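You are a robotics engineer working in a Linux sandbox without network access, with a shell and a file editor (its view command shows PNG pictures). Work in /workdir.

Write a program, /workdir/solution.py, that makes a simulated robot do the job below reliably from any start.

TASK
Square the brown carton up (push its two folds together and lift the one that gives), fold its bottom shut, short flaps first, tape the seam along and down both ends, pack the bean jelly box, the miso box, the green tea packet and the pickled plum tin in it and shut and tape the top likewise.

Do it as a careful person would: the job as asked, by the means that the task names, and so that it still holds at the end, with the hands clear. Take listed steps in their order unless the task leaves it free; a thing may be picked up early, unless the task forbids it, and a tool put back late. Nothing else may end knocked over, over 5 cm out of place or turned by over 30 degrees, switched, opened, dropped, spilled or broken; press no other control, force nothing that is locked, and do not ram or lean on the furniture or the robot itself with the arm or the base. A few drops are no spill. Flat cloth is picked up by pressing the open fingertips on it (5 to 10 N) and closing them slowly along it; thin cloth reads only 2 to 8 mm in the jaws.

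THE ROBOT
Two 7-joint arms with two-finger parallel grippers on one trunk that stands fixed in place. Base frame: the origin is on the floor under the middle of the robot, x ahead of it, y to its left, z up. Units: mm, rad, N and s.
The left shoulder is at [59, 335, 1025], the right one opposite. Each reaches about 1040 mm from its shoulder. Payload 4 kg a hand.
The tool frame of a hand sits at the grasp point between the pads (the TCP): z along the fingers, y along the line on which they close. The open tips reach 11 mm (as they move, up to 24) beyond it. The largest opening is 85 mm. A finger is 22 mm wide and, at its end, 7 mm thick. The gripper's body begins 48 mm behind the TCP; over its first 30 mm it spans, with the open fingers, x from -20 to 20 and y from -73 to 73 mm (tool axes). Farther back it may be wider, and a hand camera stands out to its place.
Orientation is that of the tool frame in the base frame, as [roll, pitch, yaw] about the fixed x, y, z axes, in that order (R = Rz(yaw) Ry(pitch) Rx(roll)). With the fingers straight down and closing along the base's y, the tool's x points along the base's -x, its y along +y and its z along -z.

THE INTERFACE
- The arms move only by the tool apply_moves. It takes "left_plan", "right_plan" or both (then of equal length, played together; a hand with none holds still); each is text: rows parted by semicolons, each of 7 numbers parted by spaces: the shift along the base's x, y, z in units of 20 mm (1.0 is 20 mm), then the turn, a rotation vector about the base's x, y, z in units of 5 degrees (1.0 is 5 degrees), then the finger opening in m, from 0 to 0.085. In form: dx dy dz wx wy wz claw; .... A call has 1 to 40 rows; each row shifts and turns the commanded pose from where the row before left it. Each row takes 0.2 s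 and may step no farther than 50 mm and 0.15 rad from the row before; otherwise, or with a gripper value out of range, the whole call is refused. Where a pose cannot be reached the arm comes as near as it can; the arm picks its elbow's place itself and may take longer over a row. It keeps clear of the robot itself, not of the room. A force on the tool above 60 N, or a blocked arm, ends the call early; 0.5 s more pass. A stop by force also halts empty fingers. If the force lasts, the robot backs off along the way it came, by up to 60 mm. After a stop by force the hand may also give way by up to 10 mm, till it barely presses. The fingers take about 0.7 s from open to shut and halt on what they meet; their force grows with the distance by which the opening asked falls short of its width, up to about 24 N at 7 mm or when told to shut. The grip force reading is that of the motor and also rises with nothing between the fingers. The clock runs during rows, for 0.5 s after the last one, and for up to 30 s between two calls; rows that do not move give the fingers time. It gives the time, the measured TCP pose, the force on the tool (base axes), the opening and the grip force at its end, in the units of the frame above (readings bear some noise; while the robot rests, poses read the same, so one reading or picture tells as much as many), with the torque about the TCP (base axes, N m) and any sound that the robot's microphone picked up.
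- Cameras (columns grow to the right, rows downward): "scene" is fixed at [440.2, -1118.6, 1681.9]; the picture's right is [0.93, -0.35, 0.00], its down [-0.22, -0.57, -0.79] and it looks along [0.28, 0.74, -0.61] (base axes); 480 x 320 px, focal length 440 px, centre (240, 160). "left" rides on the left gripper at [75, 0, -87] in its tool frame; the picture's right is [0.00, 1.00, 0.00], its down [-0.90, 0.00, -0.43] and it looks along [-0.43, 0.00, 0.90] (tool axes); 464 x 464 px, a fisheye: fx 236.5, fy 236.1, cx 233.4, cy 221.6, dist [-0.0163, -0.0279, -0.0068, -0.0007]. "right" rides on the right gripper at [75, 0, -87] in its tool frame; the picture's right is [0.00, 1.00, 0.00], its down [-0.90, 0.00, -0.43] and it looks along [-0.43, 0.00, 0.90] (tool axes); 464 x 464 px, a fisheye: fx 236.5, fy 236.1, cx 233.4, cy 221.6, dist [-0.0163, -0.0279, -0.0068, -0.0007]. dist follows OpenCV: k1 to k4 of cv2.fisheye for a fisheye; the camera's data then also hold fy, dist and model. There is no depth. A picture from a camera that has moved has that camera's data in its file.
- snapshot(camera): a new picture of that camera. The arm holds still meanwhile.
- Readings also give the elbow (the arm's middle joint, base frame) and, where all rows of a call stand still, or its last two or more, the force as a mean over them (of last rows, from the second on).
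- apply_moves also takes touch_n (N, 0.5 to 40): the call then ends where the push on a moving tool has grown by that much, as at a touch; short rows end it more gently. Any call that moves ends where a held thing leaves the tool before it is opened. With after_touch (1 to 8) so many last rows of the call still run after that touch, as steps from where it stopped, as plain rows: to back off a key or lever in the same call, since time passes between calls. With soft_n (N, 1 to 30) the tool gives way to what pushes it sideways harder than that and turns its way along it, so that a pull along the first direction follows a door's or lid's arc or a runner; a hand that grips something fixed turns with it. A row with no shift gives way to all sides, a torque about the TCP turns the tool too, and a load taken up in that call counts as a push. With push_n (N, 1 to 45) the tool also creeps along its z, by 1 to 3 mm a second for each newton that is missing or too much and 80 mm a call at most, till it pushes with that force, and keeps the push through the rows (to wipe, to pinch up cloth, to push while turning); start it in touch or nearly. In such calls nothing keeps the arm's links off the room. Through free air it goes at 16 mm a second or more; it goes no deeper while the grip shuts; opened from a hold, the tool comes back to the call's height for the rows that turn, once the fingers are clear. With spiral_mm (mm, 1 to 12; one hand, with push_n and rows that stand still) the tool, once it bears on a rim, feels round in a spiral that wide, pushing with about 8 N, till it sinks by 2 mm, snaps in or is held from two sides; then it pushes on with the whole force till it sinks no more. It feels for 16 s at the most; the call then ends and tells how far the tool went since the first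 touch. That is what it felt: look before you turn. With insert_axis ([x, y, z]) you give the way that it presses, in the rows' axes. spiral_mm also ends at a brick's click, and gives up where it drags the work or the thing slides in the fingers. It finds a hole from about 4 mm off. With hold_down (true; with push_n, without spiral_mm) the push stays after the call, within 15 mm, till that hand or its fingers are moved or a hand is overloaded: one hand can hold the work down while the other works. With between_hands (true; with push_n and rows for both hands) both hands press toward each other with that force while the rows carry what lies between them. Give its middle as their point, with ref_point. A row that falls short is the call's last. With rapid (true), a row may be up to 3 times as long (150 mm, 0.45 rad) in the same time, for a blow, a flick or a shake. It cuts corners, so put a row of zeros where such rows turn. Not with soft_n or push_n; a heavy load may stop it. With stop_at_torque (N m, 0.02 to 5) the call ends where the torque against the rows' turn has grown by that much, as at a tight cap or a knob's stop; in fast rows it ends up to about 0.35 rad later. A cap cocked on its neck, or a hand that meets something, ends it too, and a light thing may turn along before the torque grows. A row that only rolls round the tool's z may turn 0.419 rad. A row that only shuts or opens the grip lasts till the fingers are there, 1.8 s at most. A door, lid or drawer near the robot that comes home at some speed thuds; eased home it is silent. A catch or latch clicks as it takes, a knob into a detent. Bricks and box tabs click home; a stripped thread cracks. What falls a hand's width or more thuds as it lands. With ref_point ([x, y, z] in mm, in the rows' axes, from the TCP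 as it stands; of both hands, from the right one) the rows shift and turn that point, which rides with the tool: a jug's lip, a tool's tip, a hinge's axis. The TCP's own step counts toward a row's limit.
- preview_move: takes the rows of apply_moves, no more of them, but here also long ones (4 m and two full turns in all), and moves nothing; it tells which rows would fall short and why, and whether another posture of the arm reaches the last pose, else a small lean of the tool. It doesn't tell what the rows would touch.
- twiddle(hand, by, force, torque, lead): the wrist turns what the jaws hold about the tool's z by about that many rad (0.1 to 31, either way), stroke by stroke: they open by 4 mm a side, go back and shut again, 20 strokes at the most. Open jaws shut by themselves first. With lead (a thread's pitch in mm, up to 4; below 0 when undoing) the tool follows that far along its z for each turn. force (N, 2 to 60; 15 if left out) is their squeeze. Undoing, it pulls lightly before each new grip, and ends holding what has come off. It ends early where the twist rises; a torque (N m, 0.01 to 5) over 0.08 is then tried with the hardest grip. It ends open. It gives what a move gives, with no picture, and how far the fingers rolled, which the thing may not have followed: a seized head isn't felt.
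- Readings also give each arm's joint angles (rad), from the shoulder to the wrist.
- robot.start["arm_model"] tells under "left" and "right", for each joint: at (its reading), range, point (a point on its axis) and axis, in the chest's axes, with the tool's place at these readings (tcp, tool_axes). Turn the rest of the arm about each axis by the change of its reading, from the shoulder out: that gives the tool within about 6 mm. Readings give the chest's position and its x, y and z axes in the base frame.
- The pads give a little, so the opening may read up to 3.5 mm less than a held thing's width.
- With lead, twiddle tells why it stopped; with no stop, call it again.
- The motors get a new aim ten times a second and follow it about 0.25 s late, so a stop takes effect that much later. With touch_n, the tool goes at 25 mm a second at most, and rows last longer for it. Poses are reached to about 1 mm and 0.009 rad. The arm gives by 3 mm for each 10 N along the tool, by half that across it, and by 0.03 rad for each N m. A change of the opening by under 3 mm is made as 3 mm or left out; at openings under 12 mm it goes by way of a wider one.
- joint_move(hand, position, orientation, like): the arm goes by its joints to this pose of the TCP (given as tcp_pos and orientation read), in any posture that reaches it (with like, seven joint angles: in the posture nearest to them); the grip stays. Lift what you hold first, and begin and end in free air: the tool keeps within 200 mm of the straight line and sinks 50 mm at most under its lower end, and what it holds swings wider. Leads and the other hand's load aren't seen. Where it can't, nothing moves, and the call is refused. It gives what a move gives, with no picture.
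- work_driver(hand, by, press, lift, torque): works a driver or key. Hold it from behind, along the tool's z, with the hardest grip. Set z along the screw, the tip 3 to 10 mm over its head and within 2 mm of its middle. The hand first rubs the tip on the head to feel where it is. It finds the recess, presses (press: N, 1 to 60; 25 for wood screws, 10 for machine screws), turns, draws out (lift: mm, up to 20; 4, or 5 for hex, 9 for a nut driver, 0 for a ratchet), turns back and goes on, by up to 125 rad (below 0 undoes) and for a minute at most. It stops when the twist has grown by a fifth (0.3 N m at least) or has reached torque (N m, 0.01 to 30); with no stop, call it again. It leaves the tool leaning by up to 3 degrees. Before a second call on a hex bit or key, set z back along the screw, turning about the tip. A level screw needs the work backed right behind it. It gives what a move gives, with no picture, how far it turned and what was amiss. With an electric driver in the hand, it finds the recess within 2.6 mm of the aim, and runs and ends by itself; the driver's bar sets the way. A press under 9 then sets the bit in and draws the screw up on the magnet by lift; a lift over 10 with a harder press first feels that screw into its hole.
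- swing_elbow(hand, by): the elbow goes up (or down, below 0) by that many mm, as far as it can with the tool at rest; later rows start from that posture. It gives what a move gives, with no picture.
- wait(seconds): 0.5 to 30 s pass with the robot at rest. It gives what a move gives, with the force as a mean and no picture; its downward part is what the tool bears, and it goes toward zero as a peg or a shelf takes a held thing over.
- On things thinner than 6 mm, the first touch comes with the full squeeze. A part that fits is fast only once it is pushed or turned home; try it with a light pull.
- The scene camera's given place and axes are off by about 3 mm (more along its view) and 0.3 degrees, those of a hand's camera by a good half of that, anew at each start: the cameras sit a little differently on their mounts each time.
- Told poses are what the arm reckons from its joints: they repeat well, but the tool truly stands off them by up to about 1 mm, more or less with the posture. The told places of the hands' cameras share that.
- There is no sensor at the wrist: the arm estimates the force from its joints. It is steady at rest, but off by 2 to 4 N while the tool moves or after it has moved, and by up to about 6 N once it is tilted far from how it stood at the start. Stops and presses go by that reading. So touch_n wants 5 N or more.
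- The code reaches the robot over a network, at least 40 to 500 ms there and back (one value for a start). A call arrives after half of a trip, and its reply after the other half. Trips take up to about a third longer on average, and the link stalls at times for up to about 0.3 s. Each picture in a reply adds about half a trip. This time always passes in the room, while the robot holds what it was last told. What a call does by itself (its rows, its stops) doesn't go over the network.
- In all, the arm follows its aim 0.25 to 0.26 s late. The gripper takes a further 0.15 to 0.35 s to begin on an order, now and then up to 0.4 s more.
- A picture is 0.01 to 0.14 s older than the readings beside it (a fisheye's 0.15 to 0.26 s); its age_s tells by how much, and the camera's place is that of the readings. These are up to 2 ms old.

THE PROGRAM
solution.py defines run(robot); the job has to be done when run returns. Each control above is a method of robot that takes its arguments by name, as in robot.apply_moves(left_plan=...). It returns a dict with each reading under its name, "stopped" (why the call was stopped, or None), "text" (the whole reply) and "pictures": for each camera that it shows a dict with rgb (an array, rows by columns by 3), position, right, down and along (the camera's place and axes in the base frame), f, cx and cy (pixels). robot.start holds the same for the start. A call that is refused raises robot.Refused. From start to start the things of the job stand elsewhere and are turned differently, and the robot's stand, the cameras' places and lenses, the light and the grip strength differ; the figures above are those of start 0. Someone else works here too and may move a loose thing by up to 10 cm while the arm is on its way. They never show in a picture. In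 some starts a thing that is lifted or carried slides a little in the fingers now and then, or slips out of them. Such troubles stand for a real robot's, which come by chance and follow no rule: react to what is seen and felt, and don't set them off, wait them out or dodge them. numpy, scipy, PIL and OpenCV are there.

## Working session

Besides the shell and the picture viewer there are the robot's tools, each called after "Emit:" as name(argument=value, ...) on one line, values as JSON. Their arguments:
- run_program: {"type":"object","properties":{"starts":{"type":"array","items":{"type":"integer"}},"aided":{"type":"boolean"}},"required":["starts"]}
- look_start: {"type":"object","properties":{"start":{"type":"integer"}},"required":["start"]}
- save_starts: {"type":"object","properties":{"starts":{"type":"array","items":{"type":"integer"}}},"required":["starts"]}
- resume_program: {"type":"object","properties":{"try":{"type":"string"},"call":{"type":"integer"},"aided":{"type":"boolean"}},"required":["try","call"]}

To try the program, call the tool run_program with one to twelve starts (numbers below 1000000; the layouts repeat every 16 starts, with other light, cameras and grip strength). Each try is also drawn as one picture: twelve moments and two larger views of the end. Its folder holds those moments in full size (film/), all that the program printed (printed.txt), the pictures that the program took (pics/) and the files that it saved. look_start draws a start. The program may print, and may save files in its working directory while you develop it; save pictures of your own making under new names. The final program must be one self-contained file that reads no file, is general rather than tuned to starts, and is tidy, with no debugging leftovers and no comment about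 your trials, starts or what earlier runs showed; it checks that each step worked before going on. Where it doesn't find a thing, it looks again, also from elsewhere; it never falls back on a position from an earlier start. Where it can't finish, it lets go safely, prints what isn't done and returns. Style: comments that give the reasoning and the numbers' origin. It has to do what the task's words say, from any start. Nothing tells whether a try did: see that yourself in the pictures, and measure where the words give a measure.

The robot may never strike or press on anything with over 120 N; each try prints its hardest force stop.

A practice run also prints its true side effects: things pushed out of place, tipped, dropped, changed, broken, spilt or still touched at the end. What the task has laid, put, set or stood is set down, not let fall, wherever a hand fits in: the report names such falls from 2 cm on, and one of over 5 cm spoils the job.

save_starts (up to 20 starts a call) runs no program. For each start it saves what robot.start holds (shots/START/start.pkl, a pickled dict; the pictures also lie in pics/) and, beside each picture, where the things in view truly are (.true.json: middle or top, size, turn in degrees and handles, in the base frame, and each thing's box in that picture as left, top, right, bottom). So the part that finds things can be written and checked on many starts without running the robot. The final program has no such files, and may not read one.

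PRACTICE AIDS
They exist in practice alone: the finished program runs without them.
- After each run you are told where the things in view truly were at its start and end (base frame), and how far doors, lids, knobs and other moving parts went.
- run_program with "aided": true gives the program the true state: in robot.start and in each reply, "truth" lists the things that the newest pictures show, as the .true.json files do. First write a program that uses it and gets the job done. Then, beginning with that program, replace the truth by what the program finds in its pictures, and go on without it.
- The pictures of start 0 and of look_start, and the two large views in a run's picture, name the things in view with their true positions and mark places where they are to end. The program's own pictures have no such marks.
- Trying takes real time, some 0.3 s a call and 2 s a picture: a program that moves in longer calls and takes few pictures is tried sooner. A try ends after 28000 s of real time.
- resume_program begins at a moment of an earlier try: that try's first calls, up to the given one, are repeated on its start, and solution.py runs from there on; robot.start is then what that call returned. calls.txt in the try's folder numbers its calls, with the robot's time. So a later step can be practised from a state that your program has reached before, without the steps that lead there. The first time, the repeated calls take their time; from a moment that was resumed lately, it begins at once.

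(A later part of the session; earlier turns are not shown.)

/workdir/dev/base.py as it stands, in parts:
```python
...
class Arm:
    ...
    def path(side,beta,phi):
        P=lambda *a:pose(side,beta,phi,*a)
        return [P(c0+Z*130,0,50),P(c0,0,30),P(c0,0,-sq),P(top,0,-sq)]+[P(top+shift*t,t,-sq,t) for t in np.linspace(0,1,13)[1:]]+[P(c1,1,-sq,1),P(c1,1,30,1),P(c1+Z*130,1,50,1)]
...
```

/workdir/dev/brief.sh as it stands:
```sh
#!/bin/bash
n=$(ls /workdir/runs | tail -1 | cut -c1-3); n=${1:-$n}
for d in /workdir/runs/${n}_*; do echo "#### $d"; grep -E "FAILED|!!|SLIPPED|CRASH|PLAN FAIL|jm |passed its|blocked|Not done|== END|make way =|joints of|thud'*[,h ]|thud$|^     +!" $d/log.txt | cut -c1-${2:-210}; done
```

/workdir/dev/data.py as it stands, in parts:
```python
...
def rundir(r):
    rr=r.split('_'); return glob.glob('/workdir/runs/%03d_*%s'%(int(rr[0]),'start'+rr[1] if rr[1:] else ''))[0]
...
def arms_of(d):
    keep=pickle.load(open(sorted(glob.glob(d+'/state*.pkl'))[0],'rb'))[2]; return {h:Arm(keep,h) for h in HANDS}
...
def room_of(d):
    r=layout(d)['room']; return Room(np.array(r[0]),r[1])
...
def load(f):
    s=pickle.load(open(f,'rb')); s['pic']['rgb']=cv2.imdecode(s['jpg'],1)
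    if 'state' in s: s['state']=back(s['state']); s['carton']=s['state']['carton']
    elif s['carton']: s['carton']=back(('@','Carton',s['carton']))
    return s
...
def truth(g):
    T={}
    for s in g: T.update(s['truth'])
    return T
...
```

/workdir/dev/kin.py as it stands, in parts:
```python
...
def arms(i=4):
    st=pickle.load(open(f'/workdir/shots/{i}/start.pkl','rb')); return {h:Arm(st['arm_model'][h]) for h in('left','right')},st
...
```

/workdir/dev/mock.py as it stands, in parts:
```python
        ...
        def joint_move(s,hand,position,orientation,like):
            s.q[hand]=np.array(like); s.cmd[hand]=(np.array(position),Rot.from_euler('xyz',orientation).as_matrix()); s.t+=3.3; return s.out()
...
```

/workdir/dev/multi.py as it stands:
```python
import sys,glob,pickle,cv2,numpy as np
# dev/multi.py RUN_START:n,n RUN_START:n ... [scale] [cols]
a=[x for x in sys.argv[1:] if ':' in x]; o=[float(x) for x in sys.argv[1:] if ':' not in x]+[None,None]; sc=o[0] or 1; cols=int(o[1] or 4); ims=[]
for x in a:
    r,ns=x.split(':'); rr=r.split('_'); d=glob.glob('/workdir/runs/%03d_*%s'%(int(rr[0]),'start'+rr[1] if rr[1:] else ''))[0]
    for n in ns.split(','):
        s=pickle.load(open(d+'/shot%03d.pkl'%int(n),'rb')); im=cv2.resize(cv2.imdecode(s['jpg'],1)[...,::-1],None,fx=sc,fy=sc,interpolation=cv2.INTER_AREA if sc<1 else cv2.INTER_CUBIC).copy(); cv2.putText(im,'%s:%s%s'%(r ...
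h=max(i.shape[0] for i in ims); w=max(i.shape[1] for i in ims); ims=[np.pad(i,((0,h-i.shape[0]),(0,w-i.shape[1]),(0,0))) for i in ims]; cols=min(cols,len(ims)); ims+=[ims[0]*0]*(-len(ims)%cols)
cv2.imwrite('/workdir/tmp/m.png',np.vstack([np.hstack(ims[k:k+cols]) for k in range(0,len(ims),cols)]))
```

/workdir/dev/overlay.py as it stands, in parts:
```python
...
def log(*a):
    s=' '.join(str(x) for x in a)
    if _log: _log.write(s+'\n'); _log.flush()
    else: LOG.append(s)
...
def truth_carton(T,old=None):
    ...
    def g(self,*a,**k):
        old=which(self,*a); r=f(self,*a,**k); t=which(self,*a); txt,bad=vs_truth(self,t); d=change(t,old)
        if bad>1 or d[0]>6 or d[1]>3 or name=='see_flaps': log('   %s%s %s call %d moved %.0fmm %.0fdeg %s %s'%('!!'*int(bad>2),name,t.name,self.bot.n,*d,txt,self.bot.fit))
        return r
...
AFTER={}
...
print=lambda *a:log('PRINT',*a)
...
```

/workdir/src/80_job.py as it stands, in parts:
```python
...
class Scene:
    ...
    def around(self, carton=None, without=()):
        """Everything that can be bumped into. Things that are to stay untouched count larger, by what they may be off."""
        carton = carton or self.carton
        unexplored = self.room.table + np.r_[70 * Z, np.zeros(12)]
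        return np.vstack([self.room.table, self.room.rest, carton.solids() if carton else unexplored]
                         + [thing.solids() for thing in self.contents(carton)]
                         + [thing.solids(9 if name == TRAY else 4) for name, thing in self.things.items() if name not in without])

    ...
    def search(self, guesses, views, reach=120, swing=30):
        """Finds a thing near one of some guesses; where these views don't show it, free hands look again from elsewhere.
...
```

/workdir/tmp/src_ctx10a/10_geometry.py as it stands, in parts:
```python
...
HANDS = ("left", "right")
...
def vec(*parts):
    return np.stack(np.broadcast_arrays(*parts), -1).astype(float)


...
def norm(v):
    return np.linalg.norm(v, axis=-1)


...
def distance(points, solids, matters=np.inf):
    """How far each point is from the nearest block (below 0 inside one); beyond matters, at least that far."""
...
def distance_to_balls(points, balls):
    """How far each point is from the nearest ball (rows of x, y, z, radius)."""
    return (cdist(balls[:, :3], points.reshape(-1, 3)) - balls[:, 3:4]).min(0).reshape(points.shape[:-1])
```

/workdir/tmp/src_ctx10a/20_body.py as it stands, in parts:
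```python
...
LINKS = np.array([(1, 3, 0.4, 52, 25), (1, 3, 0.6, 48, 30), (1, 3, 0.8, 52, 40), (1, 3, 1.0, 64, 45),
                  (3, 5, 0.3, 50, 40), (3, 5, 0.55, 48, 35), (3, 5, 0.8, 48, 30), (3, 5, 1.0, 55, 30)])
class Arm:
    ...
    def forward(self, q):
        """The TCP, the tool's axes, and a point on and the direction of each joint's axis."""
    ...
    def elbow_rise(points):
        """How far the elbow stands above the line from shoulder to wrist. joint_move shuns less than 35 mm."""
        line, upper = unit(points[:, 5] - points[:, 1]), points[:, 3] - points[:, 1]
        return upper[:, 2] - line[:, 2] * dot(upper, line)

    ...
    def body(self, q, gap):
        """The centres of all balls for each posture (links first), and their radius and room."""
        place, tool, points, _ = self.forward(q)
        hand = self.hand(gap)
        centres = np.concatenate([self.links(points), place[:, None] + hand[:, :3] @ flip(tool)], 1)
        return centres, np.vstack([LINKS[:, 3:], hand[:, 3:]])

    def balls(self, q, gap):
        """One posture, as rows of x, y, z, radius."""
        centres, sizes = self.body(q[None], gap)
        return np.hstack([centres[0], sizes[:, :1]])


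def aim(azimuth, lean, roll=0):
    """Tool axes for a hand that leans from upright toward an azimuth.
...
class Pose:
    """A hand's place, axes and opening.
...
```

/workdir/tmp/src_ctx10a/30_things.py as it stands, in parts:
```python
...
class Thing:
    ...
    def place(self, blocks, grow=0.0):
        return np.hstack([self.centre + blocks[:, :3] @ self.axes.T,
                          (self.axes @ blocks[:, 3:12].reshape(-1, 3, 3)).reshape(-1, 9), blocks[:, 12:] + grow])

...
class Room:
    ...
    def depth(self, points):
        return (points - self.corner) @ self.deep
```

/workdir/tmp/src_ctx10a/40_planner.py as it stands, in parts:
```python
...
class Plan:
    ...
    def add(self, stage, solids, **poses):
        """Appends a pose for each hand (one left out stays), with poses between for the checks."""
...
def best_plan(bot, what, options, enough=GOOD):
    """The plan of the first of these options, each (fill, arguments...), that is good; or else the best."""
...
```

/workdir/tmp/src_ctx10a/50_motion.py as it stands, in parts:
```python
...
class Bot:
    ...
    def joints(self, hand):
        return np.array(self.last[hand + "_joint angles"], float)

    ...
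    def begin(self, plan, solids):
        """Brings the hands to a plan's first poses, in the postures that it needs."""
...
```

```bash
cd /workdir && grep "end picture" runs/060_start312/log.txt; bash dev/brief.sh 060 170 | grep -A30 312 | grep -v "joints of"; n=$(grep "end picture" runs/060_start312/log.txt | awk '{printf "%s,",$3}' | sed 's/,$//'); python3 dev/multi.py 60_302:182,428 60_312:$n 1 4
```

```text
   end picture 277
   end picture 493
#### /workdir/runs/060_start312
 PLAN FAIL square the carton ['-0.87>-0.97>-1.00', '-0.97>-0.92>-0.92', '-1.04>-1.03>-1.10']
 PLAN FAIL square the carton ['-0.95>-0.88>-0.76>-0.73', '-0.13>-0.13>-0.13>0.13>0.13', '-0.75>-0.24>-0.09>0.12>0.26>0.26']
   52   188 raise     L e[18  5 15] F[ 0  0 -2] g0 R e[-21 -43 -20] F[-1  0  1] g36 stopped in row 39 (right hand): the arm was blocked (hand on something outside)
FAILED 2 square the carton call 52 Stopped('a move was stopped: stopped in row 39 (right hand): the arm was blocked (hand on something outside); the commanded pose is now
PRINT As I went to square the carton: a move was stopped: stopped in row 39 (right hand): the arm was blocked (hand on something outside); the commanded pose is now the m
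 PLAN FAIL square the carton ['-1.94>-0.80>-0.80>-0.80', '-1.16>-1.36>-0.80>-0.80', '-1.63>-1.36>-1.36']
   !!see_flaps carton call 275 moved 0mm 0deg err [0 0 0] 0deg skew 90.1/90.0 flaps [[0, 0, 0, 0], [73, 90, 90, 90]]/[[1, 0, 0, 0], [89, 90, 90, 90]] 0.51/107/18.9
== END call 494 t=1436 {'rip': 32, 'snap': 3}
```

View /workdir/tmp/m.png

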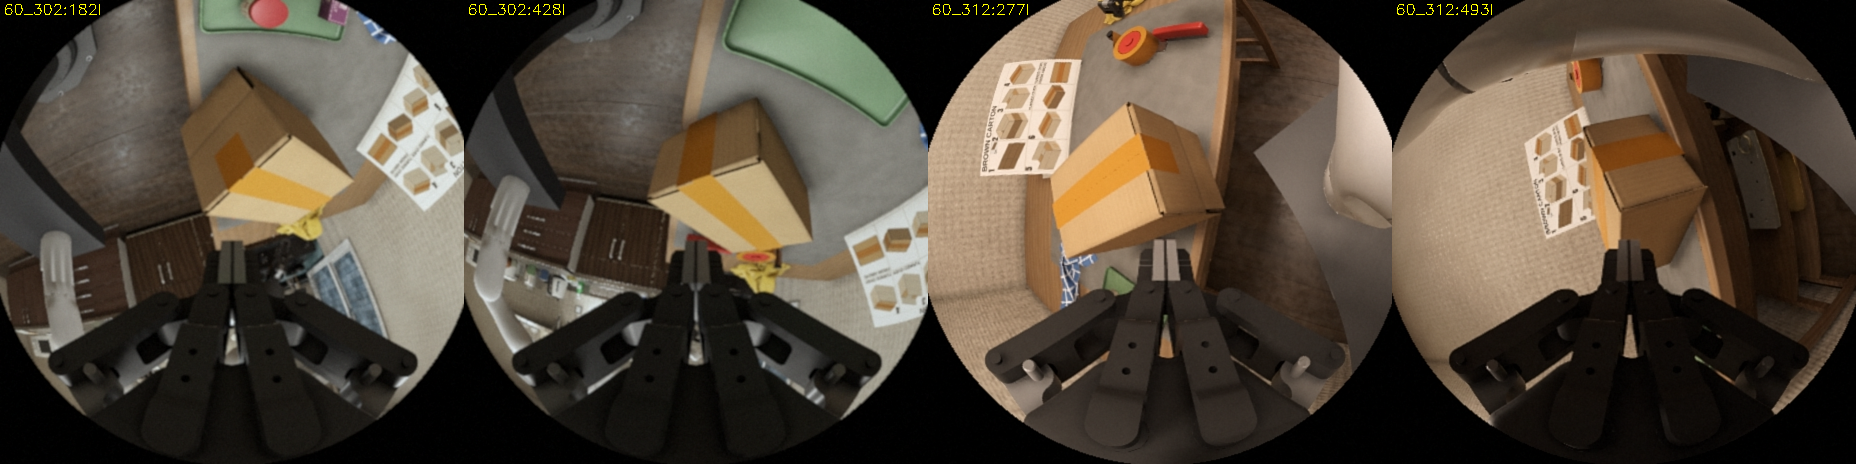

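```bash
cd /workdir && awk '/^== [0-9]/{on=($2==2||$2==3)} on' runs/060_start312/log.txt | grep -v "unconv" | cut -c1-230 | sed -n 14,50p; grep -B8 -A3 snap runs/060_start312/log.txt | grep -v "joints of" | cut -c1-150
```

```text
 plan slide the carton =1.00 1.00 1s ['r az-47 ln0']
   30   119 hover     R e[0 0 0] F[0 0 0] g80 
   33   124 down      R e[0 1 0] F[1 0 1] g80 
   34   128 push      R e[ 0  0 -1] F[ 0 -2  0] g80 
 plan square the carton =0.89 0.88>0.88>0.89 5s ['l az87 ln53', 'r az-134 ln41']
   45   161 hover     L e[-1  0  0] F[ 0  0 -2] g0 R e[0 0 0] F[0 0 1] g36 
   48   169 down      L e[-1 -1  0] F[ 1  1 -2] g0 R e[0 1 0] F[ 0 -1  2] g36 
   49   171 low       L e[0 0 1] F[ 0  1 -2] g0 R e[0 0 0] F[0 0 2] g36 
   50   174 squeeze   L e[12  8  1] F[ 9 11  1] g0 R e[-5 -8  1] F[-10  -9   0] g40 
   51   179 crack     L e[12  7  1] F[ 9 10  0] g0 R e[-4 -8  2] F[-10 -11   2] g40 
   52   188 raise     L e[18  5 15] F[ 0  0 -2] g0 R e[-21 -43 -20] F[-1  0  1] g36 stopped in row 39 (right hand): the arm was blocked (hand on something outside)
FAILED 2 square the carton call 52 Stopped('a move was stopped: stopped in row 39 (right hand): the arm was blocked (hand on something outside); the commanded pose is now the measured one') 
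PRINT As I went to square the carton: a move was stopped: stopped in row 39 (right hand): the arm was blocked (hand on something outside); the commanded pose is now the measured one.
== 2 square the carton  call 55  t=212 AGAIN
 plan square the carton =0.89 0.89>0.89 4s ['l az90 ln50', 'r az-132 ln41']
   see_carton carton call 59 moved 76mm 0deg err [1 2 0] 0deg skew 2.0/2.0 0.53/42/16.3
 PLAN FAIL square the carton ['-1.94>-0.80>-0.80>-0.80', '-1.16>-1.36>-0.80>-0.80', '-1.63>-1.36>-1.36']
      why: -0.80 l low5 [ 7 -3 19] s29 ; -0.43 l ease raise15[ 1.5  1.2  0.6  1.7 -3.2  0.6 -2.3]
      why: -0.80 l low5 [ 7 -3 19] s29 ; -0.23 l ease raise15[ 1.6  1.2  0.7  1.7 -3.1  0.6 -2.5]
      why: -1.36 l low5 [-7  3 19] s29 ; 0.10 l ease raise15[ 1.7  1.2  0.8  1.8 -3.   0.6 -1.1]
 plan slide the carton =1.00 1.00 1s ['r az134 ln0']
   66   260 hover     R e[-1  0  0] F[ 2 -1  1] g80 
   69   265 down      R e[0 0 0] F[ 0 -1  1] g80 
   70   268 push      R e[-1  0  0] F[ 1 -1  1] g80 
 plan square the carton =0.87 0.86>0.87>0.87 6s ['l az83 ln48', 'r az-128 ln41']
 plan square the carton =0.90 0.90>0.90 4s ['l az90 ln51', 'r az-127 ln41']
   84   311 hover     L e[0 0 1] F[ 1  1 -3] g0 R e[0 0 0] F[ 0 -1  2] g37 
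   87   318 down      L e[0 0 0] F[ 1  0 -2] g0 R e[1 0 0] F[0 1 2] g36 
   88   319 low       L e[0 0 0] F[ 0  0 -2] g0 R e[0 0 0] F[ 2 -1  2] g36 
   89   322 squeeze   L e[-2 -3  4] F[-1  0  2] g0 R e[0 0 1] F[ 0 -1  2] g36 
 plan square the carton =0.91 0.86>0.87>0.91 5s ['l az91 ln53', 'r az-125 ln41']
   see_carton carton call 94 moved 21mm 3deg err [-1  1  0] 0deg skew 2.0/2.0 0.58/58/27.1
 plan square the carton =0.90 0.90>0.90 3s ['l az88 ln50', 'r az-127 ln42']
   99   354 hover     L e[1 0 0] F[ 0  1 -2] g0 R e[-1  0  0] F[0 1 2] g36 
 plan square the carton =0.91 0.91>0.91 3s ['l az90 ln52', 'r az-133 ln41']
  106   376 hover     L e[ 0  0 -1] F[ 1  1 -2] g0 R e[0 0 0] F[0 0 2] g36 
  109   383 down      L e[0 1 0] F[ 1  1 -3] g0 R e[0 0 0] F[ 0 -1  2] g36 
  245   787 along     R e[-1  0  0] F[-2  0 -3] g22 L e[ 0  0 11] F[-1  3 10] g0 heard: rip, rip, rip, rip, rip, rip
  246   788           R e[-3  1  0] F[-7  2 -2] g23 heard: rip
  247   789           R e[-3  1  0] F[-7  2 -2] g23 
  248   790           R e[-3  1  0] F[-7  2 -1] g24 
  249   791           R e[-3  1  0] F[-7  2 -1] g24 
  250   792           R e[-3  0  0] F[-7  2 -2] g24 heard: rip
  251   793           R e[-3  1  0] F[-8  1 -2] g24 
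  253   795           R e[-3  1  0] F[-7  2 -3] g24 
  255   799 cut       R e[-3  1 -1] F[-6  1 -5] g24 L e[ 4 -1 11] F[2 1 9] g0 heard: snap
  256   802 leave     R e[-1  0  0] F[-1  0 -3] g22 L e[ 4 -1 11] F[2 1 9] g0 
  257   805 let go    R e[-1  0  0] F[-1  0 -3] g22 L e[1 1 0] F[ 0  0 -3] g0 
== 8 put the tape gun back and check the seam  call 257  t=805
--
  453  1337           R e[3 0 1] F[ 5 -3 -5] g23 
  454  1346 on        R e[0 0 5] F[1 0 9] g22 L e[ 1  0 11] F[3 4 9] g64 heard: rip, rip, rip, rip
  455  1348 make way  R e[0 0 5] F[ 1  0 10] g22 L e[0 0 1] F[ 2  1 -4] g0 
  456  1350 brace     R e[0 0 5] F[1 0 9] g22 L e[ 0  0 11] F[0 6 9] g0 
  458  1361 along     R e[-1  0  0] F[-1  0 -2] g22 L e[ 0  0 11] F[0 6 9] g0 heard: rip, rip, rip, rip, rip, rip, rip
  459  1362           R e[-3  0  0] F[-6  1 -2] g23 heard: rip
  460  1363           R e[-3  0  0] F[-7  1 -2] g23 heard: rip
  464  1367           R e[-3  0  0] F[-8  2 -2] g24 heard: rip
  467  1370           R e[-3  0  0] F[-7  0 -1] g24 heard: snap, rip
  468  1373 cut       R e[-2  0  0] F[-5  1 -4] g24 L e[ 1 -2 11] F[2 3 8] g0 heard: snap
  469  1377 leave     R e[-1  0  1] F[-2  0 -4] g22 L e[ 1 -2 11] F[2 3 8] g0 
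  470  1379 let go    R e[0 0 1] F[-1  0 -4] g22 L e[0 0 0] F[ 2  0 -3] g0 
== 18 put the tape gun back and check the seam  call 470  t=1379
--
   grip call 479 place [-53.9 -18.    2.6] slant 51 stayed True centre err [-0.  2. -4.]
   see_carton carton call 486 moved 4mm 1deg err [0 6 1] 1deg skew 87.0/89.9 0.49/99/16.6
   see_flaps carton call 488 moved 0mm 0deg err [0 7 1] 1deg skew 87.0/89.9 flaps [[90, 90, 90, 90], [78, 90, 79, 90]]/[[90, 90, 90, 90], [90, 90, 90,
 plan look =1.00 0.39>1.00 0s ['l az111 ln71']
   end picture 493
      ## lewa=89.9 letofl=90 frtofl=90.3 batofl=90.1
== 19 slide the tape gun home  call 494  t=1436
PRINT The carton is packed, and taped shut at both ends.
== END call 494 t=1436 {'rip': 32, 'snap': 3}
```

```bash
cd /workdir && ls runs/060_start312/film; sed -n 50,56p runs/060_start312/calls.txt; python3 dev/multi.py 60_312:46,47,58,59 1 4
```

```text
00_0s.png
01_56s.png
02_112s.png
03_171s.png
04_281s.png
05_354s.png
06_510s.png
07_645s.png
08_853s.png
09_1172s.png
10_1302s.png
11_1436s.png
50 173.8 s apply_moves
51 179.2 s apply_moves
52 188.5 s apply_moves
53 199.2 s apply_moves
54 210.4 s apply_moves
55 211.8 s apply_moves
56 217.0 s joint_move
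```

View /workdir/tmp/m.png

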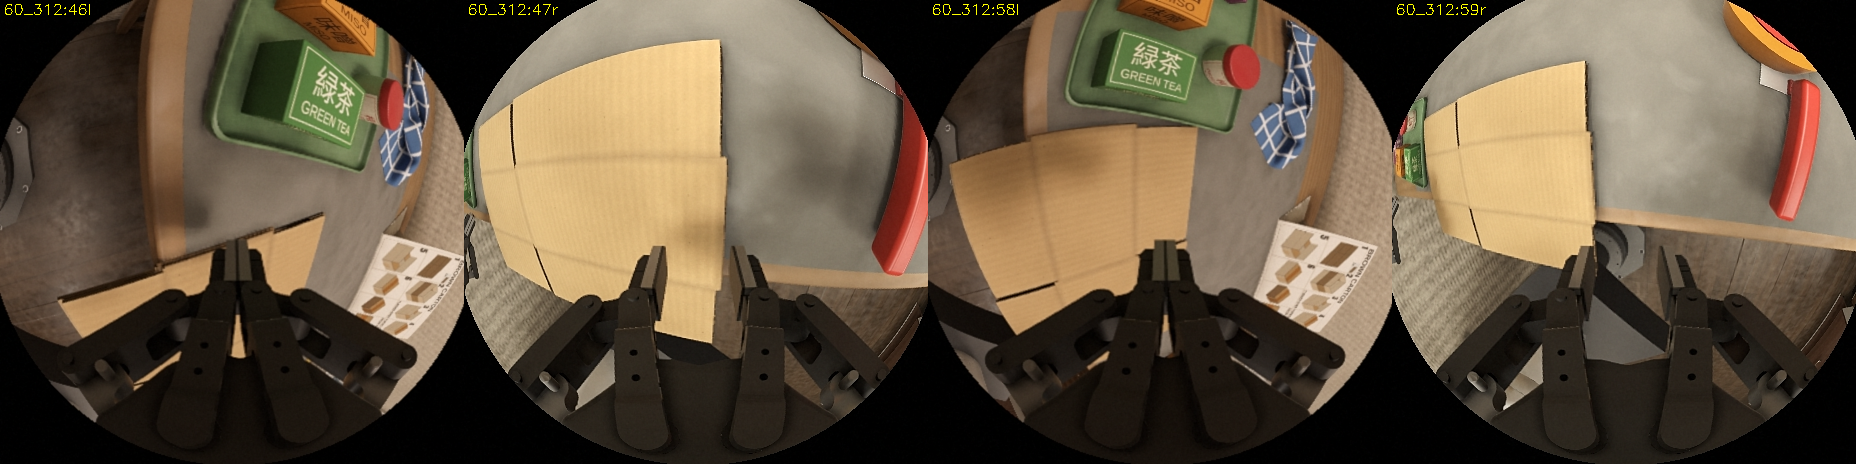

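```bash
cd /workdir && python3 - <<'E'
import glob,re,numpy as np
for d in sorted(glob.glob('runs/05[5-9]_*')+glob.glob('runs/06*')):
    L=open(d+'/log.txt').read().split('\n'); o=''
    for l in L:
        m=re.match(r'\s+\d+\s+\d+ (squeeze|crack|raise)\s+L e\[(.*?)\] F\[(.*?)\] g(\d+) R e\[(.*?)\] F\[(.*?)\] g(\d+)(.*)',l)
        if m:
            a=[np.array(m.group(k).split(),float) for k in (2,3,5,6)]
            if m.group(1)=='raise': o+=' raise Re%s Fz%d %s|'%(a[2].astype(int),a[3][2],m.group(8)[:20])
            else: o+=' %s %.0f+%.0f F%.0f,%.0f z%d,%d g%s;'%(m.group(1)[:2],np.hypot(*a[0][:2]),np.hypot(*a[2][:2]),np.hypot(*a[1][:2]),np.hypot(*a[3][:2]),a[0][2],a[2][2],m.group(7))
    print(d[5:],o)
E
```

```text
055_start101  sq 13+10 F15,13 z0,0 g39; cr 9+7 F12,10 z1,1 g38; raise Re[ 2  2 13] Fz20  |
055_start102  sq 12+10 F12,13 z-1,1 g38; cr 11+11 F12,15 z-1,0 g39; raise Re[ 3  1 15] Fz22  |
055_start110  sq 14+10 F14,11 z0,0 g39; cr 9+7 F11,8 z-1,1 g39; raise Re[-1  2 15] Fz21  |
056_start101 
057_start102 
058_start112  sq 15+10 F13,15 z0,-1 g38; cr 12+7 F9,9 z0,0 g38; raise Re[ 1 -1 12] Fz17  |
058_start122  sq 8+17 F16,14 z0,3 g39; cr 4+12 F9,10 z0,4 g38; raise Re[ 1  3 14] Fz12  |
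058_start125  sq 10+16 F17,13 z1,1 g38; cr 6+13 F11,10 z1,3 g37; raise Re[ 1  0 14] Fz12  |
058_start131  sq 15+9 F15,16 z0,1 g39; cr 15+9 F14,16 z0,2 g39; raise Re[ 2  2 13] Fz31  |
059_start112  sq 14+11 F11,15 z1,-1 g38; cr 11+7 F9,9 z0,0 g38; raise Re[ 1  2 14] Fz20  |
059_start122  sq 8+17 F16,13 z0,4 g39; cr 4+12 F8,10 z0,5 g38; raise Re[ 1  4 14] Fz11  |
059_start125  sq 10+16 F19,12 z2,1 g38; cr 6+12 F13,10 z1,3 g37; raise Re[ 0  2 14] Fz11  |
059_start300  sq 15+9 F15,13 z0,2 g38; cr 14+10 F13,16 z0,3 g39; raise Re[ 1  1 13] Fz32  |
059_start301  sq 9+16 F16,14 z0,2 g39; cr 5+11 F8,10 z0,4 g38; raise Re[ 1  2 14] Fz12  |
059_start302  sq 14+12 F15,12 z0,0 g38; cr 10+8 F12,11 z-1,2 g38; raise Re[ 1  3 15] Fz19  |
059_start307  sq 15+9 F12,16 z0,2 g39; cr 14+10 F10,15 z0,3 g39; raise Re[ 2  0 14] Fz32  |
059_start308  sq 14+11 F14,15 z0,0 g38; cr 10+8 F11,11 z0,1 g38; raise Re[-1  3 14] Fz19  |
059_start309  sq 11+11 F15,12 z1,1 g38; cr 9+12 F13,14 z1,2 g39; raise Re[-1  1 13] Fz23  |
059_start312 
059_start315  sq 10+16 F14,14 z0,-1 g38; cr 7+11 F9,11 z0,2 g38; raise Re[ 1  3 15] Fz12  |
059_start9  sq 11+12 F12,12 z0,0 g39; cr 9+8 F10,8 z0,2 g38; raise Re[ 2  0 14] Fz20  |
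060_start125  sq 10+16 F21,11 z2,1 g38; cr 6+12 F14,11 z2,3 g37; raise Re[-1  3 14] Fz12  |
060_start302  sq 13+13 F16,14 z0,0 g38; cr 9+9 F11,10 z0,2 g38; raise Re[ 1  4 13] Fz18  |
060_start312  sq 14+9 F14,13 z1,1 g40; cr 14+9 F13,15 z1,2 g40; raise Re[-21 -43 -20] Fz1  stopped in row 39 (| sq 4+0 F1,1 z4,1 g36; sq 15+8 F13,15 z-1,1 g40; cr 12+4 F10,10 z-1,1 g38; raise Re[ 1  1 11] Fz35  |
```

```bash
cd /workdir && cat > tmp/a3.py <<'E'
import sys,re; sys.path.insert(0,'dev')
from data import *
for d in sorted(glob.glob('runs/05[3589]_*')+glob.glob('runs/06*')):
    if not os.path.exists(d+'/log.txt') or not glob.glob(d+'/state*'): continue
    L=open(d+'/log.txt').read().split('\n'); arms=arms_of(d)
    for k,l in enumerate(L):
        m=re.match(r'\s+(\d+)\s+\d+ crack\s+L e\[(.*?)\] F\[(.*?)\] g(\d+) R e\[(.*?)\] F\[(.*?)\] g(\d+)(.*)',l)
        if not m: continue
        n=int(m.group(1)); a=[np.array(m.group(k).split(),float) for k in (2,3,5,6)]
        f=[f for f in sorted(glob.glob(d+'/shot*.pkl')) if int(f[-7:-4])<n][-1]; s=load(f); c=s['carton']; t=truth_carton(truth([load(x) for x in [f for f in sorted(glob.glob(d+'/shot*.pkl')) if int(f[-7:-4])<n][-4:]]))
        o=''
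        for h in HANDS:
            p,T=(x[0] for x in arms[h].forward(s['q'][h][None])[:2]); T=c.axes.T@T; p=(p+ (c.axes@T)[:,2]*22-c.centre)@c.axes
            o+=' %s y.al=%+.1f x.al=%+.1f tilt=%+3.0f spot=%+3.0f'%(h[0],T[0,1],T[0,0],np.degrees(np.arcsin(T[2,2])),p[2])
        print(d[5:].ljust(13),'sum %.0f'%(np.hypot(*a[0][:2])+np.hypot(*a[2][:2])),o,'depth %.0f'%room_of(d).depth(c.centre))
E
python3 tmp/a3.py
```

```text
053_start100  sum 17  l y.al=-0.0 x.al=+1.0 tilt= -0 spot= -0 r y.al=-1.0 x.al=+0.0 tilt= -0 spot= -0 depth 166
053_start101  sum 15  l y.al=-1.0 x.al=-0.0 tilt=-10 spot=-35 r y.al=-1.0 x.al=-0.1 tilt=+16 spot= +8 depth 214
053_start102  sum 12  l y.al=-1.0 x.al=+0.0 tilt= +8 spot= -1 r y.al=-1.0 x.al=-0.0 tilt= +0 spot= +1 depth 167
053_start103  sum 19  l y.al=+0.0 x.al=+1.0 tilt= +5 spot=+32 r y.al=-1.0 x.al=-0.0 tilt= +4 spot= +2 depth 187
053_start104  sum 15  l y.al=-1.0 x.al=+0.1 tilt=+23 spot=-17 r y.al=-1.0 x.al=+0.0 tilt= -1 spot= -1 depth 102
053_start105  sum 17  l y.al=-0.0 x.al=+1.0 tilt= +0 spot=+14 r y.al=-1.0 x.al=-0.1 tilt=+12 spot=-25 depth 194
053_start106  sum 14  l y.al=+0.0 x.al=+1.0 tilt= -0 spot=+13 r y.al=-1.0 x.al=-0.2 tilt=+52 spot=-18 depth 169
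053_start107  sum 17  l y.al=-0.0 x.al=+1.0 tilt= +0 spot= -0 r y.al=-1.0 x.al=-0.2 tilt=+40 spot= +8 depth 195
053_start109  sum 16  l y.al=+0.0 x.al=+1.0 tilt= -0 spot= -1 r y.al=+1.0 x.al=+0.2 tilt=+41 spot=-23 depth 194
053_start110  sum 23  l y.al=+0.1 x.al=+1.0 tilt=+27 spot=+35 r y.al=-1.0 x.al=-0.0 tilt= +0 spot= -0 depth 184
053_start115  sum 24  l y.al=+0.1 x.al=+1.0 tilt=+33 spot= -8 r y.al=-1.0 x.al=-0.0 tilt= +1 spot= +0 depth 87
055_start101  sum 16  l y.al=-1.0 x.al=+0.0 tilt= +6 spot=+33 r y.al=-1.0 x.al=-0.0 tilt= +1 spot= +0 depth 105
055_start102  sum 22  l y.al=-1.0 x.al=+0.0 tilt= +9 spot=+34 r y.al=-1.0 x.al=-0.0 tilt= +0 spot= -1 depth 167
055_start110  sum 16  l y.al=+0.0 x.al=+1.0 tilt=+20 spot=+13 r y.al=-1.0 x.al=-0.0 tilt= +4 spot= +2 depth 185
058_start112  sum 19  l y.al=+0.0 x.al=+1.0 tilt=+17 spot=+26 r y.al=+1.0 x.al=-0.0 tilt= -1 spot= -1 depth 208
058_start122  sum 17  l y.al=-0.0 x.al=+1.0 tilt= -4 spot=-24 r y.al=-1.0 x.al=-0.2 tilt=+54 spot=-17 depth 168
058_start125  sum 19  l y.al=+0.0 x.al=+1.0 tilt= +4 spot= -2 r y.al=-1.0 x.al=-0.2 tilt=+47 spot= +8 depth 195
058_start131  sum 24  l y.al=+0.1 x.al=+1.0 tilt=+31 spot=-19 r y.al=-1.0 x.al=+0.0 tilt= -1 spot= -1 depth 91
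059_start112  sum 18  l y.al=+0.0 x.al=+1.0 tilt=+18 spot=+27 r y.al=+1.0 x.al=+0.0 tilt= +8 spot= +3 depth 208
059_start122  sum 16  l y.al=-0.0 x.al=+1.0 tilt= -5 spot=-33 r y.al=-1.0 x.al=-0.2 tilt=+54 spot=-16 depth 168
059_start125  sum 18  l y.al=+0.0 x.al=+1.0 tilt= +1 spot= +0 r y.al=-1.0 x.al=-0.2 tilt=+47 spot= +8 depth 195
059_start300  sum 24  l y.al=+0.1 x.al=+1.0 tilt=+27 spot=-23 r y.al=-1.0 x.al=-0.0 tilt= +0 spot= -1 depth 105
059_start301  sum 16  l y.al=-0.0 x.al=+1.0 tilt= -0 spot= -1 r y.al=-1.0 x.al=-0.2 tilt=+47 spot= +8 depth 194
059_start302  sum 18  l y.al=+0.0 x.al=+1.0 tilt= +4 spot= +0 r y.al=-1.0 x.al=-0.1 tilt=+12 spot= +7 depth 187
059_start307  sum 24  l y.al=+0.1 x.al=+1.0 tilt=+39 spot=+13 r y.al=-1.0 x.al=-0.0 tilt= -0 spot= +1 depth 85
059_start308  sum 18  l y.al=+0.0 x.al=+1.0 tilt= -1 spot= +2 r y.al=+1.0 x.al=+0.0 tilt= +1 spot= -1 depth 165
059_start309  sum 21  l y.al=+1.0 x.al=-0.0 tilt= -0 spot=-33 r y.al=-1.0 x.al=-0.0 tilt= +0 spot= +0 depth 102
059_start315  sum 18  l y.al=-0.0 x.al=+1.0 tilt= -0 spot= -1 r y.al=-1.0 x.al=-0.2 tilt=+46 spot= +7 depth 193
059_start9    sum 17  l y.al=+0.0 x.al=+1.0 tilt= +1 spot=+20 r y.al=-1.0 x.al=-0.1 tilt=+12 spot=-23 depth 194
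060_start125  sum 18  l y.al=+0.0 x.al=+1.0 tilt= +0 spot= -1 r y.al=-1.0 x.al=-0.2 tilt=+46 spot= +8 depth 195
060_start302  sum 18  l y.al=+0.0 x.al=+1.0 tilt= +4 spot= -1 r y.al=-1.0 x.al=-0.0 tilt=+11 spot= +7 depth 187
060_start312  sum 23  l y.al=+0.1 x.al=+1.0 tilt=+33 spot=-13 r y.al=-1.0 x.al=-0.0 tilt= -0 spot= +1 depth 60
060_start312  sum 17  l y.al=+0.1 x.al=+1.0 tilt=+37 spot= -0 r y.al=-1.0 x.al=+0.0 tilt= -4 spot=+19 depth 19
```

```bash
cd /workdir && cat > tmp/a4.py <<'E'
import sys,re; sys.path.insert(0,'dev')
from data import *
arms=arms_of(rundir('60_125'))
def met(h,q):
    a=arms[h]; now,ax,pts,ja=a.forward(np.array(q)[None]); J=np.concatenate([np.cross(ja,now[:,None]-pts)/1000,ja*.3],2)[0]
    return np.linalg.svd(J)[1][-1],a.elbow_rise(pts)[0]
seen=set()
for d in sorted(glob.glob('runs/05[3-9]_*')+glob.glob('runs/06*')):
    if not os.path.exists(d+'/log.txt'): continue
    for l in open(d+'/log.txt'):
        m=re.search(r'REFUSED.*(left|right) (\[.*?\]) (\[.*?\])',l)
        if m:
            h=m.group(1); a,b=np.array(eval(m.group(2))),np.array(eval(m.group(3)))
            key=(d,tuple(np.round(b*2)))
            if key in seen: continue
            seen.add(key); P=arms[h].forward(np.linspace(a,b,21))[0]; t=np.linspace(0,1,21)[:,None]
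            print(d[5:].ljust(12),h[0],a,b,'sv %.3f>%.3f rise %.0f>%.0f'%(met(h,a)[0],met(h,b)[0],met(h,a)[1],met(h,b)[1]),'sink %.0f dev %.0f'%(min(P[0,2],P[-1,2])-P[:,2].min(),norm(P-P[0]-(P[-1]-P[0])*t).max()))
R=[]
for d in sorted(glob.glob('runs/05[89]_*')+glob.glob('runs/06*')):
    calls=[l.split()[-1] for l in open(d+'/calls.txt')]
    for f in sorted(glob.glob(d+'/shot*.pkl')):
        n=int(f[-7:-4])
        if calls[n-2]=='joint_move':
            s=pickle.load(open(f,'rb'))
            for h in HANDS: R.append((*met(h,s['q'][h]),*s['q'][h]))
R=np.unique(np.round(np.array(R),3),axis=0); np.set_printoptions(precision=3); print(len(R)); print(R[np.argsort(R[:,0])[:14]])
E
python3 tmp/a4.py
```

```text
055_start101 l [ 0.1  0.4 -0.7  1.6  1.   0.6 -1.8] [ 0.3  0.5 -0.7  1.8  1.7  0.3 -1.5] sv 0.069>0.030 rise 213>230 sink 0 dev 21
055_start101 r [ 0.1  0.5 -0.3  1.2  0.3  1.4  1.9] [ 0.2  0.6 -0.3  1.1  0.4  1.5  1.8] sv 0.107>0.097 rise 162>148 sink 0 dev 1
055_start101 l [ 0.3  0.5 -0.7  1.7  1.4  0.4 -1.4] [ 0.2  0.6 -0.8  1.7  1.4  0.4 -1.4] sv 0.045>0.044 rise 223>228 sink 0 dev 1
055_start101 l [ 0.2  0.6 -0.9  1.7  1.5  0.5 -1.4] [ 0.2  0.6 -0.8  1.8  1.7  0.4 -1.5] sv 0.052>0.038 rise 211>223 sink 0 dev 3
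055_start101 r [-1.3  0.7 -0.8  1.7 -1.6  0.1 -0.3] [-1.5  0.7 -0.9  1.7 -2.3 -0.1 -0.3] sv 0.005>0.052 rise 213>212 sink 0 dev 12
055_start101 r [-0.7  0.6 -0.4  1.8  2.2 -1.2 -1.9] [-0.6  0.9 -0.2  1.8  1.6 -1.6 -1.8] sv 0.119>0.134 rise 254>267 sink 0 dev 23
055_start101 r [-1.   0.6 -1.2  1.4 -0.6 -1.2  1.9] [-0.9  0.9 -1.2  1.4  0.2 -1.2  2.3] sv 0.117>0.146 rise 146>121 sink 0 dev 16
055_start101 r [-0.1  0.5 -1.   2.1  1.6  0.3  0.5] [-0.4  0.6 -1.1  2.1  1.6  0.1 -0.3] sv 0.030>0.011 rise 240>240 sink 1 dev 2
055_start101 r [-0.4  0.5 -1.   2.1  1.6  0.1 -0.3] [-0.7  0.6 -1.1  2.2  1.6 -0.1 -1.2] sv 0.011>0.008 rise 242>241 sink 0 dev 2
055_start102 l [ 0.1  0.8 -1.2  2.   1.7  0.4 -1.9] [ 0.2  0.7 -1.   1.7  1.6  0.6 -1.3] sv 0.039>0.053 rise 203>196 sink 0 dev 13
055_start102 r [ 0.1  0.5 -0.3  1.1  0.1  1.6 -1.2] [ 0.1  0.5 -0.3  1.1  0.1  1.6 -1.1] sv 0.101>0.102 rise 148>152 sink 0 dev 0
055_start102 r [ 0.6  0.2 -0.6  2.3 -1.8 -1.  -1.9] [ 0.1  0.5 -0.3  2.2 -1.3 -1.8 -2.3] sv 0.083>0.129 rise 264>294 sink 0 dev 57
055_start110 l [ 0.2  0.5 -0.6  1.5  0.8  0.8 -1.8] [ 0.3  0.6 -0.9  1.7  1.7  0.5 -1.5] sv 0.097>0.049 rise 209>215 sink 0 dev 35
058_start112 r [-0.9  1.1 -1.1  1.4 -0.4  1.3  2.2] [-0.8  1.  -0.6  1.6 -1.2  1.4  1.8] sv 0.118>0.121 rise 145>226 sink 0 dev 31
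058_start112 r [-1.3  0.7 -0.8  1.6 -1.7  0.1 -0.1] [-1.4  0.7 -0.9  1.6 -2.3 -0.1 -0.3] sv 0.011>0.055 rise 206>206 sink 0 dev 14
058_start122 r [ 0.3  1.1 -0.4  0.8 -0.9  0.1  0.7] [ 0.2  1.1 -0.8  0.8 -1.7 -0.3  0.5] sv 0.035>0.035 rise 128>99 sink 0 dev 33
058_start122 r [ 1.1  0.6 -0.4  1.3 -1.8 -0.8 -0.8] [ 0.7  0.8 -0.3  1.  -1.   0.   0. ] sv 0.079>0.025 rise 186>151 sink 0 dev 53
058_start122 r [ 0.7  0.8 -0.3  1.  -0.9  0.  -0.1] [ 0.3  1.  -0.1  0.7 -0.2  0.9  0.8] sv 0.029>0.061 rise 151>110 sink 0 dev 54
058_start122 r [ 0.3  1.1 -0.5  0.6 -1.1  0.5  0.8] [ 0.2  1.1 -0.8  0.7 -1.7 -0.1  0.6] sv 0.044>0.016 rise 92>86 sink 0 dev 37
058_start125 r [ 0.2  1.1 -0.6  0.7 -0.7  0.3  0.4] [ 0.2  1.1 -0.8  0.7 -1.7 -0.2  0.5] sv 0.049>0.024 rise 95>84 sink 0 dev 45
058_start125 r [ 0.5  1.   0.3  0.7 -1.4  0.2 -0.7] [ 0.3  1.  -0.2  0.7 -1.8 -0.1 -0.3] sv 0.024>0.015 rise 122>124 sink 0 dev 9
058_start125 r [ 1.   0.6 -0.6  1.4 -1.7 -0.8 -0.8] [ 0.7  0.8 -0.3  1.  -0.9  0.1 -0.1] sv 0.079>0.031 rise 190>152 sink 0 dev 57
058_start125 r [ 0.6  0.8 -0.3  1.  -0.9  0.1 -0.1] [ 0.4  1.   0.   0.6 -0.2  0.9  0.5] sv 0.031>0.055 rise 152>98 sink 0 dev 58
058_start125 r [ 0.4  1.3  0.2  0.7 -1.5  0.2 -0.5] [ 0.3  1.2 -0.4  0.7 -2.  -0.2 -0. ] sv 0.022>0.029 rise 127>115 sink 0 dev 18
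058_start125 r [ 0.4  1.3 -0.   0.7 -1.4  0.1 -0.5] [ 0.3  1.2 -0.5  0.7 -1.9 -0.3 -0. ] sv 0.014>0.032 rise 126>105 sink 0 dev 17
059_start112 r [-0.9  1.  -0.9  1.6 -0.5  1.2  2.1] [-0.8  1.  -0.4  1.8 -1.5  1.4  1.7] sv 0.122>0.124 rise 186>258 sink 0 dev 41
060_start125 r [ 0.2  1.1 -0.6  0.7 -0.6  0.4  0.5] [ 0.2  1.1 -1.   0.7 -1.9 -0.5  0.4] sv 0.057>0.047 rise 100>74 sink 0 dev 95
060_start125 r [ 0.6  1.   0.6  0.7 -1.2  0.5 -1.5] [ 0.3  1.1 -0.6  0.7 -2.1 -0.4 -0.1] sv 0.047>0.048 rise 109>104 sink 0 dev 54
060_start125 r [ 0.7  1.1  0.8  0.8 -1.2  0.4 -2. ] [ 0.3  1.1 -0.5  0.7 -2.1 -0.4 -0.3] sv 0.044>0.048 rise 100>111 sink 0 dev 41
060_start125 r [ 0.7  1.1  0.9  0.8 -1.2  0.5 -2.4] [ 0.3  1.1 -0.5  0.8 -2.  -0.4 -0.4] sv 0.047>0.047 rise 91>114 sink 0 dev 38
060_start302 r [-0.8  0.6 -0.5  1.8  2.2 -1.1 -1.9] [-0.6  0.9 -0.4  1.8  1.6 -1.5 -1.7] sv 0.114>0.131 rise 254>265 sink 0 dev 28
060_start302 r [-1.1  0.5 -1.5  1.4 -1.6 -0.4 -0.3] [-0.7  0.8 -1.3  1.2 -1.2  0.4 -2.2] sv 0.045>0.052 rise 118>93 sink 0 dev 39
701
[[  0.033 249.117   0.082   0.19   -0.398   2.094  -1.26    0.33    0.742]
 [  0.033 249.413   0.082   0.192  -0.398   2.094  -1.258   0.332   0.74 ]
 [  0.036 275.118   0.033   0.262  -0.312   2.304  -1.721   0.414  -0.052]
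 [  0.037 170.357   1.199   1.019  -0.246   1.025   1.22    0.271   2.014]
 [  0.037 271.741   0.656   0.518   0.187   1.894  -1.639   0.394   2.103]
 [  0.038 182.964   1.393   1.154   0.051   1.072   2.271   0.241   0.709]
 [  0.038 183.107   1.393   1.154   0.052   1.073   2.271   0.241   0.709]
 [  0.038 237.523   0.665   0.581  -0.799   1.854   1.979   0.342   0.445]
 [  0.04  249.727   0.881   0.513  -0.089   1.712  -1.391   0.389   0.642]
 [  0.04  249.939   0.881   0.515  -0.087   1.712  -1.389   0.389   0.642]
 [  0.04  271.528   0.956   0.52    0.459   1.969  -1.923   0.401   2.295]
 [  0.041 159.62    1.255   1.056  -0.255   0.956   1.21    0.332   2.016]
 [  0.041 159.689   1.255   1.056  -0.253   0.956   1.21    0.332   2.016]
 [  0.041 159.943   1.255   1.056  -0.255   0.958   1.21    0.332   2.018]]
```

```bash
cd /workdir && cat > tmp/x_jm.py <<'E'

def jm_test(self):
    b=self.bot; rng=np.random.default_rng(int(abs(b.place('right')[0])*10)); S=self.around(); arm=b.arms['right']; out=[]
    b.begin(best_plan(b,'aside',[(plan_aside,'left',Pose(vec(450,350,1150),aim(180,0),85),S,b.balls('right'))]),S); other=b.balls('left')
    def free(q):
        c,s=arm.body(q,85); f=np.minimum(distance(c,S,200),distance_to_balls(c,other)-60)-s[:,0]
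        return f.min()>60 and norm(c[:,:3,None]-c[:,None,len(LINKS)::3]).min()>160 and arm.elbow_rise(arm.forward(q)[2]).min()>55
    for k in range(260):
        q0=b.joints('right')
        for _ in range(3000):
            q=q0+rng.uniform(-1,1,7)*(.3,.2,.4,.35,1.1,0,.8); q[5]=np.clip(q0[5]+rng.uniform(-1.3,1.3),-1.1,1.1)
            if .55<q[3]<1.5 and abs(q[4])<2.4 and abs(q[6])<2.4 and .3<q[1]<1.3 and abs(q[2])<1.2 and abs(q[0])<1.2 and (k<5 and free(q[None]) or free(np.linspace(q0,q,8)[1:])): break
        else: break
        p,T=(a[0] for a in arm.forward(q[None])[:2])
        try:
            r=b.robot.joint_move(hand='right',position=p.tolist(),like=q.tolist(),orientation=Rotation.from_matrix(T).as_euler('xyz').tolist()); b.last={**b.last,**r}; out.append((q0,q,b.joints('right')))
        except b.robot.Refused as e: out.append((q0,q,None))
    pickle.dump(out,open('jm.pkl','wb'))
AFTER[0]=jm_test
E
python3 dev/build.py --last 0 --extra tmp/x_jm.py; python3 -c "
import pickle; s=pickle.load(open('shots/0/start.pkl','rb')); print(s['arm_model']['right']['range'])"
```

```text
[[-3.05433, 3.05433], [-2.19911, 2.19911], [-3.05433, 3.05433], [0.03491, 2.53073], [-3.05433, 3.05433], [-2.04204, 2.04204], [-3.05433, 3.05433]]
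```

Emit:
run_program(starts=[0,4], aided=true)

```text
start 0: the program ran to its end; ended at 789 s after 269 calls; force stops 0; side effects: none; picture: runs/061_start0/film.png
truly, at the start (base frame, mm): bean jelly box middle [735.0, 153.0, 758.0], turned -95.0 degrees; brown carton inside top [680.0, -75.0, 818.0], turned -108.0 degrees; miso box middle [661.0, 199.0, 764.0], turned -95.0 degrees; green tea packet middle [580.0, 206.0, 762.0], turned -95.0 degrees; pickled plum tin middle [609.0, 107.0, 765.0], turned -95.0 degrees; green tray middle [654.0, 160.0, 747.0], turned -95.0 degrees; brown carton back bottom flap middle [592.0, -204.0, 751.0], turned to 0.0 degrees (shut 90.0, open 0.0); brown carton left bottom flap middle [652.0, -29.0, 748.0], turned to 0.0 degrees (shut 90.0, open 0.0); brown carton front bottom flap middle [638.0, -61.0, 742.0], turned to 0.0 degrees (shut 90.0, open 0.0); brown carton back wall middle [677.0, -231.0, 751.0], turned to 178.0 degrees (shut 90.0, open 0.0); brown carton right wall middle [666.0, -265.0, 744.0], turned to 2.0 degrees (shut 90.0, open 0.0); brown carton left wall middle [733.0, -55.0, 748.0], turned to 2.0 degrees (shut 90.0, open 0.0)
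truly, at the end (base frame, mm): bean jelly box middle [735.0, 153.0, 758.0], turned -95.0 degrees; brown carton inside top [680.0, -75.0, 818.0], turned -108.0 degrees; miso box middle [661.0, 199.0, 764.0], turned -95.0 degrees; green tea packet middle [580.0, 206.0, 762.0], turned -95.0 degrees; pickled plum tin middle [609.0, 107.0, 765.0], turned -95.0 degrees
truly, parts that move: brown carton back bottom flap turns from 90 (shut) to 0 (open) degrees: 0 at the start, 0 to 0 on the way, 0 at the end; brown carton left bottom flap turns from 90 (shut) to 0 (open) degrees: 0 at the start, 0 to 0 on the way, 0 at the end; brown carton front bottom flap turns from 90 (shut) to 0 (open) degrees: 0 at the start, 0 to 0 on the way, 0 at the end; brown carton back wall turns from 90 (shut) to 0 (open) degrees: 178 at the start, 178 to 178 on the way, 178 at the end; brown carton right wall turns from 90 (shut) to 0 (open) degrees: 2 at the start, 2 to 2 on the way, 2 at the end; brown carton left wall turns from 90 (shut) to 0 (open) degrees: 2 at the start, 2 to 2 on the way, 2 at the end; brown carton left top flap turns from 90 (shut) to 0 (open) degrees: 0 at the start, 0 to 0 on the way, 0 at the end; brown carton front top flap turns from 90 (shut) to 0 (open) degrees: 0 at the start, 0 to 0 on the way, 0 at the end

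start 4: the program ran to its end; ended at 788 s after 269 calls; force stops 0; side effects: none; picture: runs/061_start4/film.png
truly, at the start (base frame, mm): brown carton middle [657.0, -30.0, 742.0], turned -94.0 degrees; bean jelly box middle [741.0, 259.0, 758.0], turned -91.0 degrees; brown carton inside top [613.0, -27.0, 818.0], turned -94.0 degrees; miso box middle [664.0, 301.0, 764.0], turned -91.0 degrees; green tea packet middle [582.0, 302.0, 762.0], turned -91.0 degrees; pickled plum tin middle [618.0, 205.0, 765.0], turned -91.0 degrees; brown carton back bottom flap middle [558.0, -173.0, 751.0], turned to 0.0 degrees (shut 90.0, open 0.0); brown carton front bottom flap middle [569.0, -24.0, 742.0], turned to 0.0 degrees (shut 90.0, open 0.0); brown carton back wall middle [647.0, -180.0, 751.0], turned to 178.0 degrees (shut 90.0, open 0.0); green tray middle [659.0, 261.0, 747.0], turned -91.0 degrees; brown carton left bottom flap middle [575.0, 11.0, 748.0], turned to 0.0 degrees (shut 90.0, open 0.0); brown carton left wall middle [660.0, 5.0, 748.0], turned to 2.0 degrees (shut 90.0, open 0.0); brown carton back top flap middle [735.0, -186.0, 751.0], turned to 0.0 degrees (shut 90.0, open 0.0); brown carton front top flap middle [746.0, -36.0, 742.0], turned to 0.0 degrees (shut 90.0, open 0.0); brown carton left top flap middle [745.0, -1.0, 748.0], turned to 0.0 degrees (shut 90.0, open 0.0); red tape gun middle [705.0, -434.0, 769.0], turned -8.0 degrees
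truly, at the end (base frame, mm): brown carton middle [657.0, -30.0, 742.0], turned -94.0 degrees; bean jelly box middle [741.0, 259.0, 758.0], turned -91.0 degrees; brown carton inside top [613.0, -27.0, 818.0], turned -94.0 degrees; miso box middle [664.0, 301.0, 764.0], turned -91.0 degrees; green tea packet middle [582.0, 302.0, 762.0], turned -91.0 degrees; pickled plum tin middle [618.0, 205.0, 765.0], turned -91.0 degrees
truly, parts that move: brown carton back bottom flap turns from 90 (shut) to 0 (open) degrees: 0 at the start, 0 to 0 on the way, 0 at the end; brown carton front bottom flap turns from 90 (shut) to 0 (open) degrees: 0 at the start, 0 to 0 on the way, 0 at the end; brown carton back wall turns from 90 (shut) to 0 (open) degrees: 178 at the start, 178 to 178 on the way, 178 at the end; brown carton left bottom flap turns from 90 (shut) to 0 (open) degrees: 0 at the start, 0 to 0 on the way, 0 at the end; brown carton left wall turns from 90 (shut) to 0 (open) degrees: 2 at the start, 2 to 2 on the way, 2 at the end; brown carton back top flap turns from 90 (shut) to 0 (open) degrees: 0 at the start, 0 to 0 on the way, 0 at the end; brown carton front top flap turns from 90 (shut) to 0 (open) degrees: 0 at the start, 0 to 0 on the way, 0 at the end; brown carton left top flap turns from 90 (shut) to 0 (open) degrees: 0 at the start, 0 to 0 on the way, 0 at the end
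```

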